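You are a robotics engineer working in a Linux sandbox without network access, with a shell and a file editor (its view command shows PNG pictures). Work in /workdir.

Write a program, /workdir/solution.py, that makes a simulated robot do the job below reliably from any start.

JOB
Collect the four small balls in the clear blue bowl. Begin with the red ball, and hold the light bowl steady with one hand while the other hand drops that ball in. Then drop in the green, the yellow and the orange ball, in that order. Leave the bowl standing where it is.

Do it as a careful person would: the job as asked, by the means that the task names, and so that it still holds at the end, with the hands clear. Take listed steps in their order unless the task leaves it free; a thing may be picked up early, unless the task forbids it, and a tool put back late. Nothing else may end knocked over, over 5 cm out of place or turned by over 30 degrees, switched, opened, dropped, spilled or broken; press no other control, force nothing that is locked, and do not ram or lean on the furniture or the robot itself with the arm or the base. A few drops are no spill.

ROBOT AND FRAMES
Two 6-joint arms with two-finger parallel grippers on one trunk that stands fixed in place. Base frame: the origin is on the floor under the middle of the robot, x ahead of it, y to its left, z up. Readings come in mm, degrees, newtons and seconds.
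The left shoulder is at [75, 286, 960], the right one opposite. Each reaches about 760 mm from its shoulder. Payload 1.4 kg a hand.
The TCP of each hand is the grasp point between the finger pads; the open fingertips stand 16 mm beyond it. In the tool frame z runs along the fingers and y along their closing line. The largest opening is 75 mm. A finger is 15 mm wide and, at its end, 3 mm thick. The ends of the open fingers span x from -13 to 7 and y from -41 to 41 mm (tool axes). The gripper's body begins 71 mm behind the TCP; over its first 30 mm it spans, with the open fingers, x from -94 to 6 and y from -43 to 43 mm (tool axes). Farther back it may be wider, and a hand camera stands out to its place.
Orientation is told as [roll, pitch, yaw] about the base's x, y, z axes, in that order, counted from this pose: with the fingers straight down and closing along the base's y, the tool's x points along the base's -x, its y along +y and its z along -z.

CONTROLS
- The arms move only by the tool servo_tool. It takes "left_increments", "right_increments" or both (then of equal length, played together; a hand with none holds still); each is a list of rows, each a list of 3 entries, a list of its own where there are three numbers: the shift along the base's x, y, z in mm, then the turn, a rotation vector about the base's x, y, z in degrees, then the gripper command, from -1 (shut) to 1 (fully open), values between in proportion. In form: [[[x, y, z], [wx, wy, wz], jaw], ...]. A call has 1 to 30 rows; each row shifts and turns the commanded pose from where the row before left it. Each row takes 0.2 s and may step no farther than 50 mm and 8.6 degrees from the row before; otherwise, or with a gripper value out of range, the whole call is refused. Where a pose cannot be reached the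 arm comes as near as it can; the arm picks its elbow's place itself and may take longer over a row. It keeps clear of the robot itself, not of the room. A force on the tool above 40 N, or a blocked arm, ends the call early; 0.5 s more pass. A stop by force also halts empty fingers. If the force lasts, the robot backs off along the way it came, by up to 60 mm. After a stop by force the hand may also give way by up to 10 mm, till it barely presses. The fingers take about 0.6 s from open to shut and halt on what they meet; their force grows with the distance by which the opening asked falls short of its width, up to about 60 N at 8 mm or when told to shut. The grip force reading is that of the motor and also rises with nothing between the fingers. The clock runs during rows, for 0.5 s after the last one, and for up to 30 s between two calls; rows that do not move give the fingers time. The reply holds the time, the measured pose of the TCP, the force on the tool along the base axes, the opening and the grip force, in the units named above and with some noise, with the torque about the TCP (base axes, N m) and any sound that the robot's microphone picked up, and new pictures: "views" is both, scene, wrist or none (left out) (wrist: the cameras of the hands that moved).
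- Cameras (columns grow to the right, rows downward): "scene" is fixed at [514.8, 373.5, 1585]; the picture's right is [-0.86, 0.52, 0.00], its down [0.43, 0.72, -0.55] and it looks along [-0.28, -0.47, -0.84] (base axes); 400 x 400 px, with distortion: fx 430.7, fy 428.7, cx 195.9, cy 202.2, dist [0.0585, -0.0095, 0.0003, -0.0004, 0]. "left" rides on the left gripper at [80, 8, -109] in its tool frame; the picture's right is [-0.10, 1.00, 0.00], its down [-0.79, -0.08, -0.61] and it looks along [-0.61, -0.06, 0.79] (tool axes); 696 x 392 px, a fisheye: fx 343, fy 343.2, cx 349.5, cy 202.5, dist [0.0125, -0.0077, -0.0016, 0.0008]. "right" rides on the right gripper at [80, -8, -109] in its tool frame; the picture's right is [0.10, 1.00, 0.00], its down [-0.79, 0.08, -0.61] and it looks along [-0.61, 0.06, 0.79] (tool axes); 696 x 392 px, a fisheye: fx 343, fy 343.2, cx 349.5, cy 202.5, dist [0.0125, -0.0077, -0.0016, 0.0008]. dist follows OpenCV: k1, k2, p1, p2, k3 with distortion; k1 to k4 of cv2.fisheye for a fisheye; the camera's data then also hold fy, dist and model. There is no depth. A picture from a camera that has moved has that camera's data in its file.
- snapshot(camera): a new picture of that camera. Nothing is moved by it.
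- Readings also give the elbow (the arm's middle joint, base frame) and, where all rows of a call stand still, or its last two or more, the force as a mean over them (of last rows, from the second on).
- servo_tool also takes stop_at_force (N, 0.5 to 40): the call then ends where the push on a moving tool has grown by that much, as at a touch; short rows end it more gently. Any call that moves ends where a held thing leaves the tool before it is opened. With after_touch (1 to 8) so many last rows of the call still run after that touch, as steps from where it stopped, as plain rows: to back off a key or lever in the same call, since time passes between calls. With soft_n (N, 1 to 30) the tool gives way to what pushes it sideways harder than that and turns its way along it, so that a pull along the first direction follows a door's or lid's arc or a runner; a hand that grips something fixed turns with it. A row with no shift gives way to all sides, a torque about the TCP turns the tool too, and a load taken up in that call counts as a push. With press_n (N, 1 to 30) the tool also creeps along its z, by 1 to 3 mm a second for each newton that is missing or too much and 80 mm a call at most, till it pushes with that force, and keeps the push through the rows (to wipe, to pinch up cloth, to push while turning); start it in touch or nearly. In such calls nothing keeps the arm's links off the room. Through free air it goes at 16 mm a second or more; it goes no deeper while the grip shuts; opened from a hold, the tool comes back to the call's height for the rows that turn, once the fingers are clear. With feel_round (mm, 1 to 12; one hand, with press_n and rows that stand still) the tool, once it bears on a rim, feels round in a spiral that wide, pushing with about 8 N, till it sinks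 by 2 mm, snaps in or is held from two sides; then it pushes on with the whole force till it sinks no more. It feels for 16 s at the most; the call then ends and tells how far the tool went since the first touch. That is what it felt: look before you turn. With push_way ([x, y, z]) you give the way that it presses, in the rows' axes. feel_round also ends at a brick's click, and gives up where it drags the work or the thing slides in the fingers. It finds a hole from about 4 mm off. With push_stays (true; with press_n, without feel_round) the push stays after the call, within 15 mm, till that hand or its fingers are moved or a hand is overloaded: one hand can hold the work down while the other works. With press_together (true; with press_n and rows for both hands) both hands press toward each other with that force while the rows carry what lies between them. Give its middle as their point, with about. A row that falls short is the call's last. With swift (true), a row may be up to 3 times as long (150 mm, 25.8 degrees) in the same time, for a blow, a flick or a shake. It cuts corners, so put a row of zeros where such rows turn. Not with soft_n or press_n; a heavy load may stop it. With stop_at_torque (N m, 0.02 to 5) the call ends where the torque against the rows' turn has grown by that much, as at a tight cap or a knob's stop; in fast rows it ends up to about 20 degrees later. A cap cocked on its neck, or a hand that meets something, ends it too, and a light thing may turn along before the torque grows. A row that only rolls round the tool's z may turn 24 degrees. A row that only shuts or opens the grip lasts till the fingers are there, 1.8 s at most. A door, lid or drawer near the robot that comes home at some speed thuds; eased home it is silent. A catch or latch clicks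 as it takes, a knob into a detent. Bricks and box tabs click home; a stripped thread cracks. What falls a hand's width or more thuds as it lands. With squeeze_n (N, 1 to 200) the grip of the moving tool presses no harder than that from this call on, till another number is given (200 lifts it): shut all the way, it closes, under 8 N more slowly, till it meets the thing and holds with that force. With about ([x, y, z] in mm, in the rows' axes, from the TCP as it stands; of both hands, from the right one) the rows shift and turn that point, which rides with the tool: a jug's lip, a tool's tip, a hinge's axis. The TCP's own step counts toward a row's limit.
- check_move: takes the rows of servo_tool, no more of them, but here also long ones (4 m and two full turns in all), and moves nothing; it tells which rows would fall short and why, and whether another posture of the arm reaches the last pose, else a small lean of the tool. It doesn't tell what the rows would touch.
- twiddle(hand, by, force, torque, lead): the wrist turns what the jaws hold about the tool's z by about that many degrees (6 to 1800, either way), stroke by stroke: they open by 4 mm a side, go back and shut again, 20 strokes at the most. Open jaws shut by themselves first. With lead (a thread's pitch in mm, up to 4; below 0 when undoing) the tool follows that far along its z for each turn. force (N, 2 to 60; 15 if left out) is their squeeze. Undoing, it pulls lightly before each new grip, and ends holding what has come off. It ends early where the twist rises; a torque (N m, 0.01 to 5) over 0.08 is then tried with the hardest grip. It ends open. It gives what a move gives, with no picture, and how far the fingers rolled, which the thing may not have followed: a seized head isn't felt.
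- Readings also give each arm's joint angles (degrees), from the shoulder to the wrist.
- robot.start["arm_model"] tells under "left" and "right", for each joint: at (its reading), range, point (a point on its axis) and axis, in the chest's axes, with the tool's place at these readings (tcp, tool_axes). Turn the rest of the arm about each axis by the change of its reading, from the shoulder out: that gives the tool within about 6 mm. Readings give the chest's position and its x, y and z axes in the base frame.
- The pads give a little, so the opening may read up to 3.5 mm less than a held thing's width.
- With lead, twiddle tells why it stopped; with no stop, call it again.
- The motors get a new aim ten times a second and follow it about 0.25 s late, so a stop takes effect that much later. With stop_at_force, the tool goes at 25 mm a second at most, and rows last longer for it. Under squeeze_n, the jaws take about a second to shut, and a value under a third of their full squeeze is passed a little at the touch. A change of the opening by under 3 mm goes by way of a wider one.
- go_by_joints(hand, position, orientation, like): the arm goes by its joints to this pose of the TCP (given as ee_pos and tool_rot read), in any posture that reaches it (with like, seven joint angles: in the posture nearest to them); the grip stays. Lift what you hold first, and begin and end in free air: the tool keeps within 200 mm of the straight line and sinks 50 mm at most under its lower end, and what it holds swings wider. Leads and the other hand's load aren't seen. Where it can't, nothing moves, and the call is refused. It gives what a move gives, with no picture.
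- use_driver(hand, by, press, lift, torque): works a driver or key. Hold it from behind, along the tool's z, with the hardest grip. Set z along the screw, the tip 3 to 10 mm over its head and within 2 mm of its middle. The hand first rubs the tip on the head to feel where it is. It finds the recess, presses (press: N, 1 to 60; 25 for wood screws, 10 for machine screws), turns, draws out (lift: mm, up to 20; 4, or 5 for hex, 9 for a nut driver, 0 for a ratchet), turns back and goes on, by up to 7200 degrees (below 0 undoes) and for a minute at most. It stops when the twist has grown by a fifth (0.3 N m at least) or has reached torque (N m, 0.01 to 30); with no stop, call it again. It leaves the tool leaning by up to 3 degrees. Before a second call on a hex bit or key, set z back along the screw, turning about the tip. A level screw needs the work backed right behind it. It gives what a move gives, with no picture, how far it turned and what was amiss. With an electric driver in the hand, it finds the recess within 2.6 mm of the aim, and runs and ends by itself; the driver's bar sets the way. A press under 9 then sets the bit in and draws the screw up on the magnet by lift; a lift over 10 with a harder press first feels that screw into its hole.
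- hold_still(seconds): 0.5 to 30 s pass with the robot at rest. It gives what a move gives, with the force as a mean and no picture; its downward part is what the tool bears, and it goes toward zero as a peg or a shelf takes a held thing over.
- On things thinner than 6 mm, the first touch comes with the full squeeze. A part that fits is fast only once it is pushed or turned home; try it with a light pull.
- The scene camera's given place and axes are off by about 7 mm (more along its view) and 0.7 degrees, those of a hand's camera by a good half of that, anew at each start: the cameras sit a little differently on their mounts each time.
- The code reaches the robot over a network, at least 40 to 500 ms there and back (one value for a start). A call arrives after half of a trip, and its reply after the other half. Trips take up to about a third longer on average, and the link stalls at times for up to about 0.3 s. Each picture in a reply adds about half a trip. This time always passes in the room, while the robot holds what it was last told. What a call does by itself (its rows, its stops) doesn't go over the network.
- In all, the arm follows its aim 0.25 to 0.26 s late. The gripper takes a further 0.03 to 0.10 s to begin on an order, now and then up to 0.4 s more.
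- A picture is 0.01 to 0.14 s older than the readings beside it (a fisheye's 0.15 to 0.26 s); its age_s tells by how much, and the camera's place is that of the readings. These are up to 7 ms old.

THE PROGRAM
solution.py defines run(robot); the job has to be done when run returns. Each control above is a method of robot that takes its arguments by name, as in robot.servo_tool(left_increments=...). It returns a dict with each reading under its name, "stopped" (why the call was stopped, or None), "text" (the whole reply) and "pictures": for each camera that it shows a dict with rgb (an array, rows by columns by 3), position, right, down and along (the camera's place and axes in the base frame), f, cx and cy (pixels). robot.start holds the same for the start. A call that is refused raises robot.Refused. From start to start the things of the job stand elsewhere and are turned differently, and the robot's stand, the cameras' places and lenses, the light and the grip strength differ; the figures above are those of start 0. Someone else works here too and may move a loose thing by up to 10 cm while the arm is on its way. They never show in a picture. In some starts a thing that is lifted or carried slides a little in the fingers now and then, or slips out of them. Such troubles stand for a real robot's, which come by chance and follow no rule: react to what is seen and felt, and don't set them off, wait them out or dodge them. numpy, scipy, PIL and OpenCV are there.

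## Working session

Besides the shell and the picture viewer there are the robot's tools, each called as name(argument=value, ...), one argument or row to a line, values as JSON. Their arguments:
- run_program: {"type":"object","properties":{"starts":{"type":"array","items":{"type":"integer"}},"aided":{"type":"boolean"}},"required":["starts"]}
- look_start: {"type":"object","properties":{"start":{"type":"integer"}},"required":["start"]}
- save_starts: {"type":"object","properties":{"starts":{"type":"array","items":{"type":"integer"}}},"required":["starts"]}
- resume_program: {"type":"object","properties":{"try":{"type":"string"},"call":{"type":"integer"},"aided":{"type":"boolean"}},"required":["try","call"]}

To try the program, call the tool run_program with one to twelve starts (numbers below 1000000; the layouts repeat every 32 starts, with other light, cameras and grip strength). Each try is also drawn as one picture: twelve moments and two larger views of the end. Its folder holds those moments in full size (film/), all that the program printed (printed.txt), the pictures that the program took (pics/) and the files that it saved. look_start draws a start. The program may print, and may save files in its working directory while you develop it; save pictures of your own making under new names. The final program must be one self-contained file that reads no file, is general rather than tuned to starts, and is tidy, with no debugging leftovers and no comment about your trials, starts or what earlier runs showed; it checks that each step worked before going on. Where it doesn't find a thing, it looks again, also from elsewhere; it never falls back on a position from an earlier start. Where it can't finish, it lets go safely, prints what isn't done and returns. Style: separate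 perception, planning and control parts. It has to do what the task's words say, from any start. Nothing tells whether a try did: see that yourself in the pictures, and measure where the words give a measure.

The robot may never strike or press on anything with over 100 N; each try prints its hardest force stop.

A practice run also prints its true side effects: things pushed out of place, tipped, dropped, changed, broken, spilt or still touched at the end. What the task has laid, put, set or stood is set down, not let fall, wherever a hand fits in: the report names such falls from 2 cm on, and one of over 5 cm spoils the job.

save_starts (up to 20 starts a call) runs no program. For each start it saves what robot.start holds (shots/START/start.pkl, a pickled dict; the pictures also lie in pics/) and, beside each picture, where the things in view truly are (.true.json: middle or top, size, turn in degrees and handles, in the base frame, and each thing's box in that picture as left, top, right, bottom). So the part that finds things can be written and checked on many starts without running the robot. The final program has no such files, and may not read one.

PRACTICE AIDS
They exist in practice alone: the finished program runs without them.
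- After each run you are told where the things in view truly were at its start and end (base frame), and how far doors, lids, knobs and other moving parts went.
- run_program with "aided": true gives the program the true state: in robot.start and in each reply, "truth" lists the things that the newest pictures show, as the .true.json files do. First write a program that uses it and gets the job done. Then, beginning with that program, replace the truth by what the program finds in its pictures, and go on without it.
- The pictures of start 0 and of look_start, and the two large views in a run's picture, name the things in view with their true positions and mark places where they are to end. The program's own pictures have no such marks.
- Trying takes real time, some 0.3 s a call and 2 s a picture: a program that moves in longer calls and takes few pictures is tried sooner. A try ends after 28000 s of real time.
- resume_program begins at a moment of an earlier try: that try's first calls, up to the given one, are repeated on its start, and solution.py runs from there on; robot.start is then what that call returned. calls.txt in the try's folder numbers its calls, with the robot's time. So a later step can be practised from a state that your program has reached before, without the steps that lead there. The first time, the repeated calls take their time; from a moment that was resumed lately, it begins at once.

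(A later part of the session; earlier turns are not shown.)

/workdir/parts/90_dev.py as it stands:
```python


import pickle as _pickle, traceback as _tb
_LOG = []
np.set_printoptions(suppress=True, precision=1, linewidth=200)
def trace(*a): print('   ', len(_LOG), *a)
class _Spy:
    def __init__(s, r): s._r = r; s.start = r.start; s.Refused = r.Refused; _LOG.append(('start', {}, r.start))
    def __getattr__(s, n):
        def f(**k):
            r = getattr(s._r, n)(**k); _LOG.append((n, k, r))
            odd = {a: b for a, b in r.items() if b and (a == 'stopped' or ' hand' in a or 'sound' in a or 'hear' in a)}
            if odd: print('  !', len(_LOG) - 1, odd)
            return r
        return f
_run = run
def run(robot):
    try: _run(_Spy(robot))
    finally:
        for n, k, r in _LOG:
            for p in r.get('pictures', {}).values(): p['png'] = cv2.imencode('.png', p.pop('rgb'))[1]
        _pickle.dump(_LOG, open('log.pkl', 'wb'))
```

```bash
cd /workdir && cat build.sh && cat parts/00_head.py parts/10_perc.py
```

```text
#!/bin/bash
cd /workdir
if [ "$1" = final ]; then cat parts/[0-3]*.py | grep -v '^ *trace(' > solution.py; else cat parts/[0-3]*.py parts/90_dev.py > solution.py; fi
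python3 -m py_compile solution.py
"""Collect four balls in the clear blue bowl: red (with the bowl held), green, yellow, orange.

Lengths are in mm and, unless said otherwise, in the robot's base frame.
"""
from dataclasses import dataclass

import cv2
import numpy as np
from scipy.ndimage import map_coordinates
from scipy.optimize import least_squares
from scipy.spatial.transform import Rotation

ORDER = ("red", "green", "yellow", "orange")
HANDS = ("left", "right")
UP = np.array([0.0, 0.0, 1.0])

BALL_RADIUS = 13.0
RIM_RADIUS = 65.8
RIM_HEIGHT = 76.0
BOWL_FLOOR = 7.0
BOWL_WALL = np.array([[32.0, 0.0], [44.0, 16.0], [53.5, 36.0], [61.0, 56.0], [66.0, 76.0]])  # radius, height


def unit(v):
    v = np.asarray(v, float)
    return v / np.linalg.norm(v, axis=-1, keepdims=True)


def turn(vector):
    """Rotation matrix of a rotation vector in degrees."""
    return Rotation.from_rotvec(np.asarray(vector, float), degrees=True).as_matrix()


def turn_vector(matrix):
    return Rotation.from_matrix(matrix).as_rotvec(degrees=True)


def level_distance(a, b):
    return np.linalg.norm((a - b)[..., :2], axis=-1)


def across(axis):
    """Two unit vectors at right angles to an axis and to each other."""
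    first = unit(np.cross(axis, np.eye(3)[np.argmin(np.abs(axis))]))
    return first, np.cross(axis, first)


def circle(centre, normal, radius, count):
    first, second = across(normal)
    angle = np.linspace(0, 2 * np.pi, count, endpoint=False)[:, None]
    return centre + radius * (np.cos(angle) * first + np.sin(angle) * second)


# ======================================================================================
# Perception
# ======================================================================================

HUE_RANGES = {"red": (-30, 9), "orange": (14, 36), "yellow": (38, 72), "green": (105, 160)}
EDGE_LOSS = 0.2     # pixels by which a ball's shaded edge lies inside its true outline


class View:
    """A picture with its camera's geometry."""

    def __init__(self, picture, shift=(0.0, 0.0, 0.0)):
        self.rgb = picture["rgb"].astype(np.float32)
        self.origin = np.asarray(picture["position"], float) + shift
        self.axes = unit([picture["right"], picture["down"], picture["along"]])
        self.focal = np.array([picture["f"], picture.get("fy", picture["f"])])
        self.centre = np.array([picture["cx"], picture["cy"]])
        self.fisheye = picture.get("model") == "fisheye"
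        self.dist = np.asarray(picture.get("dist", np.zeros(5)), float)

    def _stretch(self, angle):
        return 1 + angle ** 2 * np.polyval(self.dist[3::-1], angle ** 2)

    def _distort(self, xy):
        k1, k2, p1, p2, k3 = self.dist
        x, y = xy[..., 0], xy[..., 1]
        r2 = np.minimum(x * x + y * y, 1.5)
        radial = 1 + r2 * (k1 + r2 * (k2 + r2 * k3))
        return np.stack([x * radial + 2 * p1 * x * y + p2 * (r2 + 2 * x * x),
                         y * radial + 2 * p2 * x * y + p1 * (r2 + 2 * y * y)], -1)

    def project(self, points):
        local = (np.asarray(points, float) - self.origin) @ self.axes.T
        if self.fisheye:
            off_axis = np.maximum(np.linalg.norm(local[..., :2], axis=-1, keepdims=True), 1e-9)
            angle = np.minimum(np.arctan2(off_axis, local[..., 2:]), 1.6)
            xy = local[..., :2] / off_axis * angle * self._stretch(angle)
        else:
            xy = self._distort(local[..., :2] / np.maximum(local[..., 2:], 1.0))
        return xy * self.focal + self.centre

    def rays(self, pixels):
        seen = (np.asarray(pixels, float) - self.centre) / self.focal
        if self.fisheye:
            radius = np.maximum(np.linalg.norm(seen, axis=-1, keepdims=True), 1e-9)
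            angle = radius
            for _ in range(5):
                angle = radius / self._stretch(angle)
            local = np.concatenate([seen / radius * np.sin(angle), np.cos(angle)], -1)
        else:
            xy = seen
            for _ in range(5):
                xy = xy + seen - self._distort(xy)
            local = np.concatenate([xy, np.ones_like(xy[..., :1])], -1)
        return unit(local @ self.axes)

    def at_height(self, point, height):
        """Where the line of sight through a point meets a level plane."""
        sight = point - self.origin
        return self.origin + sight * (height - self.origin[2]) / min(sight[2], -1e-6)

    def shows(self, pixels, border=2):
        size = np.array(self.rgb.shape[1::-1])
        return np.all((pixels >= border) & (pixels <= size - 1 - border), axis=-1)


def sample(image, pixels):
    return map_coordinates(image, [pixels[..., 1], pixels[..., 0]], order=1, mode="nearest")


def peak_positions(profiles):
    """Sub-sample index and height of the highest point in each row."""
    rows = np.arange(len(profiles))
    index = np.clip(profiles.argmax(axis=1), 1, profiles.shape[1] - 2)
    before, top, after = (profiles[rows, index + k] for k in (-1, 0, 1))
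    bend = np.minimum(before - 2 * top + after, -1e-6)
    return index + np.clip((before - after) / (2 * bend), -1, 1), top


@dataclass
class Ball:
    centre: np.ndarray
    outline: float      # share of the outline that was seen
    pixels: float       # radius in the picture


def colour_mask(view, colour, min_saturation=0.42):
    hue, saturation, value = cv2.split(cv2.cvtColor(view.rgb / 255, cv2.COLOR_RGB2HSV))
    low, high = HUE_RANGES[colour]
    return ((hue - low) % 360 <= high - low) & (saturation > min_saturation) & (value > 0.15)


def fit_cone(rays, tolerance):
    """The round cone that most rays lie on and fewest lie outside of: axis, half angle, share."""
    picks = np.random.default_rng(0).integers(len(rays), size=(300, 3))
    a, b, c = (rays[picks[:, k]] for k in range(3))
    axes = np.cross(b - a, c - a)
    axes /= np.maximum(np.linalg.norm(axes, axis=1, keepdims=True), 1e-12)
    axes *= np.sign(np.sum(axes * a, axis=1, keepdims=True))
    angles = np.arccos(np.clip(axes @ rays.T, -1, 1))
    misses = angles - angles[np.arange(len(picks)), picks[:, 0], None]
    score = np.exp(-(misses / tolerance) ** 2).sum(axis=1) - (misses > 2 * tolerance).sum(axis=1)
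    score[angles.max(axis=1) > 0.8] = -np.inf
    miss = misses[score.argmax()]
    for _ in range(3):
        on_cone = np.abs(miss) < 1.5 * tolerance
        if on_cone.sum() < 8:
            return None
        plane = np.linalg.lstsq(rays[on_cone], np.ones(on_cone.sum()), rcond=None)[0]
        axis, half_angle = unit(plane), np.arccos(min(1 / np.linalg.norm(plane), 1.0))
        miss = np.arccos(np.clip(rays @ axis, -1, 1)) - half_angle
    return axis, half_angle, on_cone.sum()


def fit_ball(view, blob):
    """A ball's place from the outline of a coloured blob; its range follows from its size."""
    rows, columns = np.nonzero(blob)
    middle = np.array([columns.mean(), rows.mean()])
    reach = np.hypot(columns - middle[0], rows - middle[1]).max() + 4
    tint = np.median(view.rgb[rows, columns], axis=0)
    strength = view.rgb @ unit(tint - tint.mean()).astype(np.float32)
    spokes = circle(np.zeros(3), UP, 1.0, 72)[:, :2]
    steps = np.arange(0, reach, 0.25)
    lines = middle + spokes[:, None] * steps[:, None]
    profiles = cv2.GaussianBlur(sample(strength, lines), (13, 1), 2.0)
    inside = sample(blob.astype(np.float32), lines) > 0.5
    last = len(steps) - 1 - inside[:, ::-1].argmax(axis=1)
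    fall = -np.gradient(profiles, axis=1) * (np.abs(np.arange(len(steps)) - last[:, None]) <= 12)
    index, _ = peak_positions(fall)
    edge = middle + spokes * 0.25 * index[:, None]
    edge = edge[inside.any(axis=1) & view.shows(edge)]
    if len(edge) < 20:
        return None
    cone = fit_cone(view.rays(edge), (0.35 + 0.008 * reach) / view.focal[0])
    if cone is None or cone[1] < 2 / view.focal[0]:
        return None
    axis, half_angle, count = cone
    half_angle += EDGE_LOSS / view.focal[0]
    return Ball(view.origin + axis * BALL_RADIUS / np.sin(half_angle), count / len(spokes),
                half_angle * view.focal[0])


def find_balls(view, colour):
    """All round, ball-like blobs of one colour, the clearest first."""
    mask = colour_mask(view, colour).astype(np.uint8)
    mask = cv2.morphologyEx(mask, cv2.MORPH_OPEN, np.ones((3, 3), np.uint8))
    count, labels, stats, _ = cv2.connectedComponentsWithStats(mask)
    saturation = 1 - view.rgb.min(axis=2) / np.maximum(view.rgb.max(axis=2), 1)
    balls = []
    for label in range(1, count):
        _, _, width, height, area = stats[label]
        if not 25 <= area <= 9000 or area < 0.3 * max(width, height) ** 2:
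            continue
        blob = labels == label
        if np.percentile(saturation[blob], 75) < 0.5:
            continue
        ball = fit_ball(view, blob)
        if ball is not None and ball.outline > 0.4:
            balls.append(ball)
    return sorted(balls, key=lambda ball: -ball.outline)


@dataclass
class Rim:
    centre: np.ndarray
    normal: np.ndarray
    outline: float      # share of the ring that was seen


def blue_lines(view):
    """How much bluer each pixel is than its surroundings."""
    red, green, blue = cv2.split(cv2.GaussianBlur(view.rgb, (0, 0), 0.7))
    blueness = np.maximum(blue - np.maximum(red, green), 0) / (blue + 30)
    size = 19 if view.fisheye else 7
    kernel = cv2.getStructuringElement(cv2.MORPH_ELLIPSE, (size, size))
    return cv2.morphologyEx(blueness, cv2.MORPH_TOPHAT, kernel)


def vote_for_rim(view, lines, heights):
    """The level ring of the rim's size, at one of these heights, that most blue lines lie on."""
    cell = 3.0
    xs, ys = np.arange(-100, 900, cell), np.arange(-800, 800, cell)
    level = np.mean(heights)
    grid = np.stack([*np.meshgrid(xs, ys), np.full((len(ys), len(xs)), level)], -1)
    pixels = view.project(grid)
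    plan = (sample(np.minimum(lines, 0.15), pixels) * view.shows(pixels)).astype(np.float32)
    best_votes, best = -1.0, None
    for height in heights:
        radius = RIM_RADIUS * (view.origin[2] - level) / (view.origin[2] - height)
        span = cell * np.arange(-int(radius / cell) - 4, int(radius / cell) + 5)
        ring = np.exp(-0.5 * ((np.hypot(*np.meshgrid(span, span)) - radius) / 3.0) ** 2)
        votes = cv2.filter2D(plan, -1, ring / ring.sum(), borderType=cv2.BORDER_CONSTANT)
        index = np.unravel_index(votes.argmax(), votes.shape)
        if votes[index] > best_votes:
            best_votes, best = votes[index], view.at_height(grid[index], height)
    return best


def fit_rim(view, lines, centre):
    """Pull a ring, free to tilt a little, onto the blue line near it."""
    lean_allowed = 5.0 if view.fisheye else 0.7
    state = np.array([*centre, 0.0, 0.0])
    count = 120

    def normal_of(state):
        return turn([state[3], state[4], 0]) @ UP

    def misses(state, rays):
        normal = normal_of(state)
        reach = (state[:3] - view.origin) @ normal / (rays @ normal)
        off = np.linalg.norm(view.origin + rays * reach[:, None] - state[:3], axis=1) - RIM_RADIUS
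        return np.concatenate([off / scale, state[3:] / lean_allowed])

    for band in (14.0, 8.0, 5.0, 4.0):
        scale = max(0.5, np.linalg.norm(state[:3] - view.origin) / view.focal[0] * 0.6)
        outward = circle(np.zeros(3), normal_of(state), 1.0, count)
        steps = np.linspace(-1, 1, 41) * max(band, 5 * scale)
        points = state[:3] + outward[:, None] * (RIM_RADIUS + steps)[:, None]
        pixels = view.project(points)
        profiles = sample(lines, pixels) * view.shows(pixels)
        index, height = peak_positions(cv2.GaussianBlur(profiles, (9, 1), 1.5))
        found = (height > 0.04) & (index > 1) & (index < len(steps) - 2)
        if found.sum() < 0.2 * count:
            return None
        radii = RIM_RADIUS + np.interp(index[found], np.arange(len(steps)), steps)
        rays = unit(state[:3] + outward[found] * radii[:, None] - view.origin)
        fit = least_squares(misses, state, args=(rays,), loss="cauchy", f_scale=band / 4)
        state = fit.x
    return Rim(state[:3], normal_of(state), np.sum(np.abs(fit.fun[:-2]) < 2) / count)


def find_rim(view, heights):
    heights = [height for height in heights if height < view.origin[2] - 40]
    if not heights:
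        return None
    lines = blue_lines(view)
    rim = fit_rim(view, lines, vote_for_rim(view, lines, heights))
    return rim if rim is not None and rim.outline > 0.35 else None
```

```bash
cd /workdir && cat parts/11_tips.py parts/12_world.py
```

```text
# Outline of the two fingertips in the right hand's picture, in pixels from the tip, clockwise.
TIP_OUTLINES = (np.array([[-28.3, 33], [-2.3, 0], [3, 0.6], [4.6, 12], [4.1, 30]]),
                np.array([[-9.6, 35], [-9.2, 20.5], [-3.7, 0.7], [1.8, 0.3], [25, 35]]))
TIP_POINTS = np.array([[6.6, -39.1, 15.8], [6.6, 39.1, 15.8]])


def find_tip(view, outline, guess):
    """Pixel of the dark wedge with this outline near a guess, and the contrast of its weakest side."""
    brightness = np.log(cv2.GaussianBlur(view.rgb.max(axis=2), (0, 0), 0.8) + 10)
    span = np.arange(-26, 26.1, 0.5)
    places = guess + np.stack(np.meshgrid(span, span), -1)
    middle = outline.mean(axis=0)
    sides = []
    for start, end in zip(outline[:-1], outline[1:]):
        outward = unit([end[1] - start[1], start[0] - end[0]])
        outward *= np.sign(outward @ (start - middle))
        points = np.linspace(start, end, 8)[1:-1, None, None] + places
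        step = sample(brightness, points + outward) - sample(brightness, points - outward)
        sides.append(np.tanh(step / 0.4).mean(axis=0))
    score = np.sum(sides, axis=0)
    index = np.unravel_index(score.argmax(), score.shape)
    return places[index], min(side[index] for side in sides)


def mount_error(view, hand, position, rotation):
    """How far the hand's camera sits from its given place (tool axes), seen from the open fingertips."""
    outlines = TIP_OUTLINES if hand == "right" else [o * [-1, 1] for o in TIP_OUTLINES[::-1]]
    tips = position + TIP_POINTS @ rotation.T
    pixels, contrasts = zip(*(find_tip(view, o, g) for o, g in zip(outlines, view.project(tips))))
    first, second = view.rays(np.array(pixels))
    gap = tips[1] - tips[0]
    ranges = np.linalg.lstsq(np.column_stack([-first, second]), gap, rcond=None)[0]
    skew = np.linalg.norm(second * ranges[1] - first * ranges[0] - gap)
    seen = view.origin + (first * ranges[0] + second * ranges[1]) / 2
    error = (tips.mean(axis=0) - seen) @ rotation
    return error if min(contrasts) > 0.2 and skew < 2 and np.linalg.norm(error) < 16 else None


@dataclass
class Sighting:
    place: np.ndarray
    spread: float       # how far off it may be
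    found: object = None


class World:
    """Where the table top, the bowl's rim and the balls were last seen."""

    def __init__(self):
        self.known = {}
        self._table_heights = []
        self._scene_errors = []

    @property
    def table(self):
        heights, spreads = np.array(self._table_heights).T
        return np.average(heights, weights=spreads ** -3)

    @property
    def bowl(self):
        """The middle of the bowl's foot."""
        return np.append(self.known["bowl"].place[:2], self.table)

    def ball(self, colour):
        return np.append(self.known[colour].place[:2], self.table + BALL_RADIUS)

    def in_bowl(self, colour):
        return level_distance(self.ball(colour), self.bowl) < 36

    def update(self, scene, hand_views):
        """Take in a scene view (or None) and (view, TCP) pairs; return what the hands' cameras show."""
        far = self._from_scene(scene) if scene else {}
        near = {}
        for view, tcp in hand_views:
            for name, seen in self._from_hand(view, tcp).items():
                if name not in near or seen.spread < near[name].spread:
                    near[name] = seen
        for name in far.keys() & near.keys():
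            error = (near[name].place - far[name].place) * [1, 1, 0]
            if near[name].spread < 12 and np.linalg.norm(error) < 50:
                self._scene_errors.append(error)
        for name, seen in far.items():
            if self._scene_errors:
                seen = Sighting(seen.place + np.median(self._scene_errors, axis=0), 10.0)
            self._note(name, seen)
        for name, seen in near.items():
            self._note(name, seen)
        return near

    def _note(self, name, seen):
        old = self.known.get(name)
        if (old is None or seen.spread <= max(old.spread, 13)
                or level_distance(seen.place, old.place) > 1.5 * (seen.spread + old.spread)):
            self.known[name] = seen

    def _rim_heights(self):
        if self._table_heights:
            return self.table + RIM_HEIGHT + np.arange(-24, 25, 12)
        return np.arange(600, 1000, 15)

    def _lying_ball(self, view, colour, slack):
        """The clearest ball of this colour that lies about at the table's height, near the robot."""
        for ball in find_balls(view, colour):
            sight = np.linalg.norm(ball.centre - view.origin)
            level = abs(ball.centre[2] - self.table - BALL_RADIUS) < 22 + slack * sight
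            if level and ball.centre[0] < 800 and abs(ball.centre[1]) < 850 and (ball.outline > 0.6 or sight < 260):
                return ball
        return None

    def _from_scene(self, view):
        seen = {}
        rim = find_rim(view, self._rim_heights())
        if rim is not None:
            self._table_heights.append((rim.centre[2] - RIM_HEIGHT, 14.0))
            seen["bowl"] = Sighting(view.at_height(rim.centre, self.table + RIM_HEIGHT), 20.0)
        for colour in ORDER if self._table_heights else ():
            ball = self._lying_ball(view, colour, 0.12)
            if ball is not None:
                seen[colour] = Sighting(view.at_height(ball.centre, self.table + BALL_RADIUS), 20.0)
        return seen

    def _from_hand(self, view, tcp):
        found = {"bowl": find_rim(view, self._rim_heights())}
        for colour in ORDER if self._table_heights else ():
            found[colour] = self._lying_ball(view, colour, 0.08)
        seen = {}
        for name, thing in found.items():
            if thing is None:
                continue
            spread = (2 + 0.07 * np.linalg.norm(thing.centre - tcp)) / min(thing.outline + 0.3, 1)
            seen[name] = Sighting(thing.centre, spread, thing)
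            if name == "bowl":
                self._table_heights.append((thing.centre[2] - RIM_HEIGHT, spread))
        return seen
```

```bash
cd /workdir && cat parts/20_plan.py
```

```text
# ======================================================================================
# Planning
# ======================================================================================

FINGERS_DOWN = np.diag([-1.0, 1.0, -1.0])
BEAM = np.array([[-65.0, -432.0, 795.0], [163.0, 432.0, 855.0]])    # the robot's cross beam
FULL_OPENING = 75.0
PICK_OPENING = 52.0
DROP_OPENING = 36.0
HOLD_OPENING = 30.0
TIP_CLEARANCE = 3.0         # between fingertips and table when gripping a ball
WALL_SLOPE = 16.0           # degrees, of the bowl's wall just under the rim
RIM_IN_TOOL = np.array([-6.0, 0.0, -5.0])   # where the rim crosses the pads of the holding hand
TRAVEL_HEIGHT = RIM_HEIGHT + 45.0           # of the TCP over the table


@dataclass
class Pose:
    position: np.ndarray
    rotation: np.ndarray

    def shifted(self, shift):
        return Pose(self.position + shift, self.rotation)


@dataclass
class Plan:
    pose: Pose
    point: np.ndarray       # the point of the tool that goes to the target, in tool axes
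    approach: np.ndarray    # from the pose to where the hand hovers before it
    cost: float
    clearance: float

    @property
    def target(self):
        return self.pose.position + self.pose.rotation @ self.point

    @property
    def hover(self):
        return self.pose.shifted(self.approach)


def hand_spheres(opening):
    """Spheres (x, y, z, radius in tool axes) that fill the fingers, the gripper and its camera."""
    spheres = []
    for z in (14, 6, -4, -15, -27, -40, -56):
        radius = min(1.5 + 0.15 * (16 - z), 11.0)
        back = max(-19 + 0.72 * z, -60)
        for x in np.linspace(back + radius, 9 - radius, 2 if z > 0 else 4):
            spheres += [(x, side * (opening / 2 + radius), z, radius) for side in (-1, 1)]
    spheres += [(x, y, -86, 19) for x in (-78, -44, -10) for y in (-28, 0, 28)]
    spheres += [(-44, 0, -120, 33), (-44, 0, -160, 35), (80, 0, -109, 22), (50, 0, -115, 12), (20, 0, -120, 12)]
    return np.array(spheres, float)


class Arm:
    """Kinematics and bulk of one arm; all methods take a batch of postures or poses."""

    def __init__(self, model, chest_position, chest_axes):
        chest = np.array(chest_axes, float).T
        self.reference = np.array(model["at"], float)
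        self.limits = np.array(model["range"], float)
        self.points = np.array(model["point"]) @ chest.T + chest_position
        self.axes = np.array(model["axis"]) @ chest.T
        self.tcp = chest @ model["tcp"] + chest_position
        self.tool = chest @ np.array(model["tool_axes"]).T
        self.moving = self.limits[:, 1] > self.limits[:, 0]
        self.foot = self.points[0]

    def forward(self, joints):
        """TCP, tool rotation, and each joint's point and axis."""
        rotation = np.tile(np.eye(3), (len(joints), 1, 1))
        shift = np.zeros((len(joints), 3))
        points, axes = [], []
        for point, axis, angle in zip(self.points, self.axes, (joints - self.reference).T):
            points.append(rotation @ point + shift)
            axes.append(rotation @ axis)
            rotation = rotation @ turn(angle[:, None] * axis)
            shift = points[-1] - rotation @ point
        return rotation @ self.tcp + shift, rotation @ self.tool, np.stack(points, 1), np.stack(axes, 1)

    def bearing(self, positions):
        return np.degrees(np.arctan2(*(positions - self.foot).T[1::-1]))

    def inverse(self, positions, rotations):
        """Joint angles, and how many degrees they keep from their limits (below 0: out of reach)."""
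        joints = np.tile([0.0, 35.0, 0.0, 85.0, 55.0, 90.0, 0.0], (len(positions), 1))
        swing = self.bearing(positions) - self.bearing(self.points[4])
        joints[:, 0] = self.reference[0] + self.axes[0, 2] * swing
        lever = 200.0
        for _ in range(16):
            tcp, rotation, points, axes = self.forward(joints)
            twist = np.radians(turn_vector(rotations @ rotation.transpose(0, 2, 1)))
            error = np.concatenate([(positions - tcp) / lever, twist], axis=1)
            effect = np.concatenate([np.cross(axes, tcp[:, None] - points) / lever, axes], axis=2)
            damped = effect.transpose(0, 2, 1) @ effect + 0.002 * np.eye(6)
            step = np.degrees(effect @ np.linalg.solve(damped, error[..., None]))[..., 0]
            step *= 25 / np.maximum(np.abs(step).max(axis=1, keepdims=True), 25)
            joints = np.clip(joints + step, *self.limits.T)
        room = np.minimum(joints - self.limits[:, 0], self.limits[:, 1] - joints)
        room[:, 3] -= 12    # the elbow must stay well bent
        return joints, np.where(np.linalg.norm(error, axis=1) < 0.01, room[:, self.moving].min(axis=1), -1)

    def spheres(self, joints, opening):
        tcp, rotation, points, axes = self.forward(joints)
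        hand = hand_spheres(opening)
        shoulder, elbow, wrist, knuckle = (points[:, k] for k in (1, 3, 4, 5))
        links = [a + share * (b - a) for a, b in ((shoulder, elbow), (elbow, wrist))
                 for share in (0.35, 0.57, 0.78, 1.0)]
        links += [knuckle, knuckle + 22 * unit(knuckle - (tcp + rotation @ [-44.0, 0.0, -167.0]))]
        centres = np.concatenate([tcp[:, None] + hand[:, :3] @ rotation.transpose(0, 2, 1), np.stack(links, 1)], 1)
        return centres, np.concatenate([hand[:, 3], np.full(len(links), 38.0)])


def wall_distance(points, bowl):
    """Distance of points from the bowl's wall, and whether they lie in its hollow."""
    flat = np.stack([level_distance(points, bowl), points[..., 2] - bowl[2]], -1)
    distance = np.inf
    for start, end in zip(BOWL_WALL[:-1], BOWL_WALL[1:]):
        along = np.clip((flat - start) @ (end - start) / np.sum((end - start) ** 2), 0, 1)
        distance = np.minimum(distance, np.linalg.norm(flat - start - along[..., None] * (end - start), axis=-1))
    hollow = (flat[..., 1] < RIM_HEIGHT) & (flat[..., 0] < np.interp(flat[..., 1], *BOWL_WALL.T[::-1]))
    return distance, hollow


def bowl_distance(points, bowl, from_inside=False):
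    """Signed distance from the bowl, for a hand that keeps outside of it or reaches into it."""
    distance, hollow = wall_distance(points, bowl)
    wrong_side = ~hollow & (points[..., 2] < bowl[2] + RIM_HEIGHT) & (distance < 25) if from_inside else hollow
    return np.where(wrong_side, -distance, distance)


@dataclass
class Obstacles:
    bowl: np.ndarray        # middle of its foot
    balls: list
    other_arm: tuple        # centres and radii of its spheres

    def clearance(self, centres, radii, bowl="outside"):
        """The least gap to anything, for each of a batch of sphere sets."""
        gaps = [np.linalg.norm(np.maximum(np.maximum(BEAM[0] - centres, centres - BEAM[1]), 0), axis=-1) - 5]
        gaps += [np.linalg.norm(centres - ball, axis=-1) - BALL_RADIUS for ball in self.balls]
        gaps += [np.linalg.norm(centres - centre, axis=-1) - radius - 8 for centre, radius in zip(*self.other_arm)]
        gaps.append(np.where(radii > 10, centres[..., 2] - self.bowl[2], np.inf))
        if bowl != "held":
            gaps.append(bowl_distance(centres, self.bowl, from_inside=bowl == "inside"))
        return (np.min(gaps, axis=0) - radii).min(axis=-1)


def tool_rotations(pitches, rolls):
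    """Fingers-down rotations all round; a pitch above 0 lowers the camera's side of the hand."""
    angles = np.array([(yaw, pitch, roll) for yaw in range(0, 360, 15) for pitch in pitches for roll in rolls], float)
    yaw, pitch, roll = (angles[:, [k]] for k in range(3))
    return turn(yaw * UP) @ FINGERS_DOWN @ turn(pitch * [0, -1, 0]) @ turn(roll * [1, 0, 0]), angles[:, 1], angles[:, 2]


def rank_plans(arm, obstacles, target, rotations, points, approaches, costs, opening, bowl, failed):
    """The candidates that are in reach and clear all along their approach, the best first."""
    approaches = np.broadcast_to(approaches, points.shape)
    positions = target - np.einsum("nij,nj->ni", rotations, points)
    low, low_room = arm.inverse(positions, rotations)
    high, high_room = arm.inverse(positions + approaches, rotations)
    room = np.minimum(low_room, high_room)
    keep = np.nonzero(room > 3)[0]
    if len(keep) == 0:
        return []
    centres, radii = arm.spheres(low[keep], opening)
    clearance = np.min([obstacles.clearance(centres + share * approaches[keep, None], radii, bowl)
                        for share in (0, 0.15, 0.3, 0.5, 0.75, 1)], axis=0)
    costs = (costs[keep] + 0.12 * np.maximum(22 - clearance, 0) ** 2
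             + 0.06 * np.maximum(20 - room[keep], 0) ** 2 + 0.04 * np.abs(low[keep, 6]))
    for rotation in failed:
        costs += 25 * (np.linalg.norm(turn_vector(rotations[keep] @ rotation.T), axis=1) < 25)
    plans = [Plan(Pose(positions[k], rotations[k]), points[k], approaches[k], cost, gap)
             for k, cost, gap in zip(keep, costs, clearance) if gap > 1]
    return sorted(plans, key=lambda plan: plan.cost)


def plan_pick(arm, obstacles, ball, failed=()):
    rotations, pitch, roll = tool_rotations((-35, -22, -10, 0, 10, 20, 30, 40), (-8, 0, 8))
    corners = np.array([(x, side * (PICK_OPENING / 2 + 3), 16) for x in (-6, 7) for side in (-1, 1)])
    points = np.tile([-2.0, 0.0, 0.0], (len(rotations), 1))
    lowest = (rotations[:, 2] @ (corners - points[0]).T).min(axis=1)
    points[:, 2] = (lowest + BALL_RADIUS - TIP_CLEARANCE) / rotations[:, 2, 2]
    outward = unit((ball - obstacles.bowl) * [1, 1, 0])
    overhang = max(105 - level_distance(ball, obstacles.bowl), 0)
    approach = (TRAVEL_HEIGHT - BALL_RADIUS) * UP + overhang * outward
    sight = ball + np.linspace(0.25, 1, 8)[:, None] * (rotations @ [80.0, 0.0, -115.0])[:, None]
    hidden = bowl_distance(sight, obstacles.bowl).min(axis=1) < 10
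    costs = 0.1 * np.abs(pitch - 10) + 0.5 * np.abs(roll) + 2.0 * (points[:, 2] - 6) + 15 * hidden
    return rank_plans(arm, obstacles, ball, rotations, points, approach, costs, PICK_OPENING, "outside", failed)


def release_point(bowl, bowl_empty, holder_at=None):
    """Where a ball is let go, from the bowl's foot: just over its floor or the other balls, off the holder."""
    height = BOWL_FLOOR + BALL_RADIUS + (10 if bowl_empty else 2 * BALL_RADIUS + 4)
    return height * UP + (0 if holder_at is None else 10 * unit((bowl - holder_at) * [1, 1, 0]))


def plan_drop(arm, obstacles, grip, release, failed=()):
    """Poses that bring a ball, held at the tool's point grip, to release (from the bowl's foot)."""
    rotations, pitch, roll = tool_rotations((-5, 8, 20, 32), (-24, -12, 0, 12, 24))
    points = grip + (RIM_HEIGHT * UP - release) @ rotations
    costs = 0.1 * np.abs(pitch - 10) + 0.1 * np.abs(roll)
    return rank_plans(arm, obstacles, obstacles.bowl + RIM_HEIGHT * UP, rotations, points,
                      (TRAVEL_HEIGHT - release[2]) * UP, costs, DROP_OPENING, "inside", failed)


def plan_hold(arm, obstacles, failed=()):
    """Pinches of the rim, with one finger inside the wall and one outside."""
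    slope = np.radians(WALL_SLOPE)
    rotations, points, approaches, costs = [], [], [], []
    for outward in circle(np.zeros(3), UP, 1.0, 24):
        down_wall = -np.cos(slope) * UP - np.sin(slope) * outward
        for side in (-1, 1):
            closing = side * (np.cos(slope) * outward - np.sin(slope) * UP)
            for pitch in (-10, 5, 18, 30):
                rotation = np.column_stack([np.cross(closing, down_wall), closing, down_wall])
                rotations.append(rotation @ turn([0, -pitch, 0]))
                points.append(RIM_IN_TOOL - RIM_RADIUS * outward @ rotations[-1])
                approaches.append(-70 * down_wall)
                costs.append(0.1 * abs(pitch - 10) - 10 * outward[1] * np.sign(arm.foot[1]))
    return rank_plans(arm, obstacles, obstacles.bowl + RIM_HEIGHT * UP, np.array(rotations), np.array(points),
                      np.array(approaches), np.array(costs), HOLD_OPENING, "held", failed)


def spheres_at(arm, pose, opening):
    centres, radii = arm.spheres(arm.inverse(pose.position[None], pose.rotation[None])[0], opening)
    return centres[0], radii


def plan_steadying(holder, picker, obstacles, ball, failed=()):
    """The hold on the rim that leaves the other arm the most room to fetch the ball and drop it in."""
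    best_cost, best = np.inf, None
    for hold in plan_hold(holder, obstacles, failed)[:12]:
        beside = Obstacles(obstacles.bowl, obstacles.balls, spheres_at(holder, hold.pose, 4.0))
        picks = plan_pick(picker, beside, ball)
        release = release_point(obstacles.bowl, True, hold.pose.position)
        drops = plan_drop(picker, beside, picks[0].point, release) if picks else []
        if drops and hold.cost + picks[0].cost + drops[0].cost < best_cost:
            best_cost, best = hold.cost + picks[0].cost + drops[0].cost, hold
            if min(picks[0].clearance, drops[0].clearance) > 12:
                break
    return best


def lookout(arm, bearing, reach, height, pitch=15):
    """A pose high over the table; the bearing counts from straight ahead towards the arm's own side."""
    swing = turn(UP * bearing * np.sign(arm.foot[1]))
    position = arm.foot * [1, 1, 0] + swing @ [reach, 0, 0] + height * UP
    return Pose(position, swing @ FINGERS_DOWN @ turn([0, -pitch, 0]))


def plan_path(arm, obstacles, joints, start, goal, opening):
    """Poses from start to goal that follow an even swing of the joints, raised if need be; or None."""
    end, room = arm.inverse(goal.position[None], goal.rotation[None])
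    if room[0] < 0:
        return None
    share = np.linspace(0, 1, 25)[:, None]
    positions, rotations, _, _ = arm.forward(joints + share * (end - joints))
    positions += (1 - share) * (start.position - positions[0]) + share * (goal.position - positions[-1])
    positions[:, 2] = np.linspace(start.position[2], goal.position[2], len(share))
    lower = min(start.position[2], goal.position[2])
    for lift in (0, 35, 70, 110):
        raised = positions.copy()
        raised[:, 2] = np.maximum(raised[:, 2], lower + lift)
        way, room = arm.inverse(raised, rotations)
        gaps = obstacles.clearance(*arm.spheres(np.vstack([joints, way, end]), opening))
        if room[2:-1].min() >= 0 and gaps.min() > min(12, gaps[0] - 2, gaps[-1] - 2):
            return [Pose(*pose) for pose in zip(raised, rotations)] + [goal]
    return None


def path_rows(start, poses, speed, jaw):
    """Rows for servo_tool that follow the poses at an even pace, easing in and out."""
    poses = [start, *poses]
    shifts = np.diff([pose.position for pose in poses], axis=0)
    turns = [turn_vector(b.rotation @ a.rotation.T) for a, b in zip(poses[:-1], poses[1:])]
    lengths = np.maximum(np.linalg.norm(shifts, axis=1) / speed, np.linalg.norm(turns, axis=1) / 7.5) + 1e-6
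    marks = np.concatenate([[0], np.cumsum(lengths)])
    paces = np.ones(int(np.ceil(marks[-1])) + 1)
    paces[[0, -1]] = 0.5
    rows, last = [], start
    for mark in np.cumsum(paces) / paces.sum() * marks[-1]:
        k = min(np.searchsorted(marks, mark) - 1, len(lengths) - 1)
        part = (mark - marks[k]) / lengths[k]
        pose = Pose(poses[k].position + part * shifts[k], turn(part * turns[k]) @ poses[k].rotation)
        rows.append([(pose.position - last.position).tolist(),
                     turn_vector(pose.rotation @ last.rotation.T).tolist(), jaw])
        last = pose
    return rows
```

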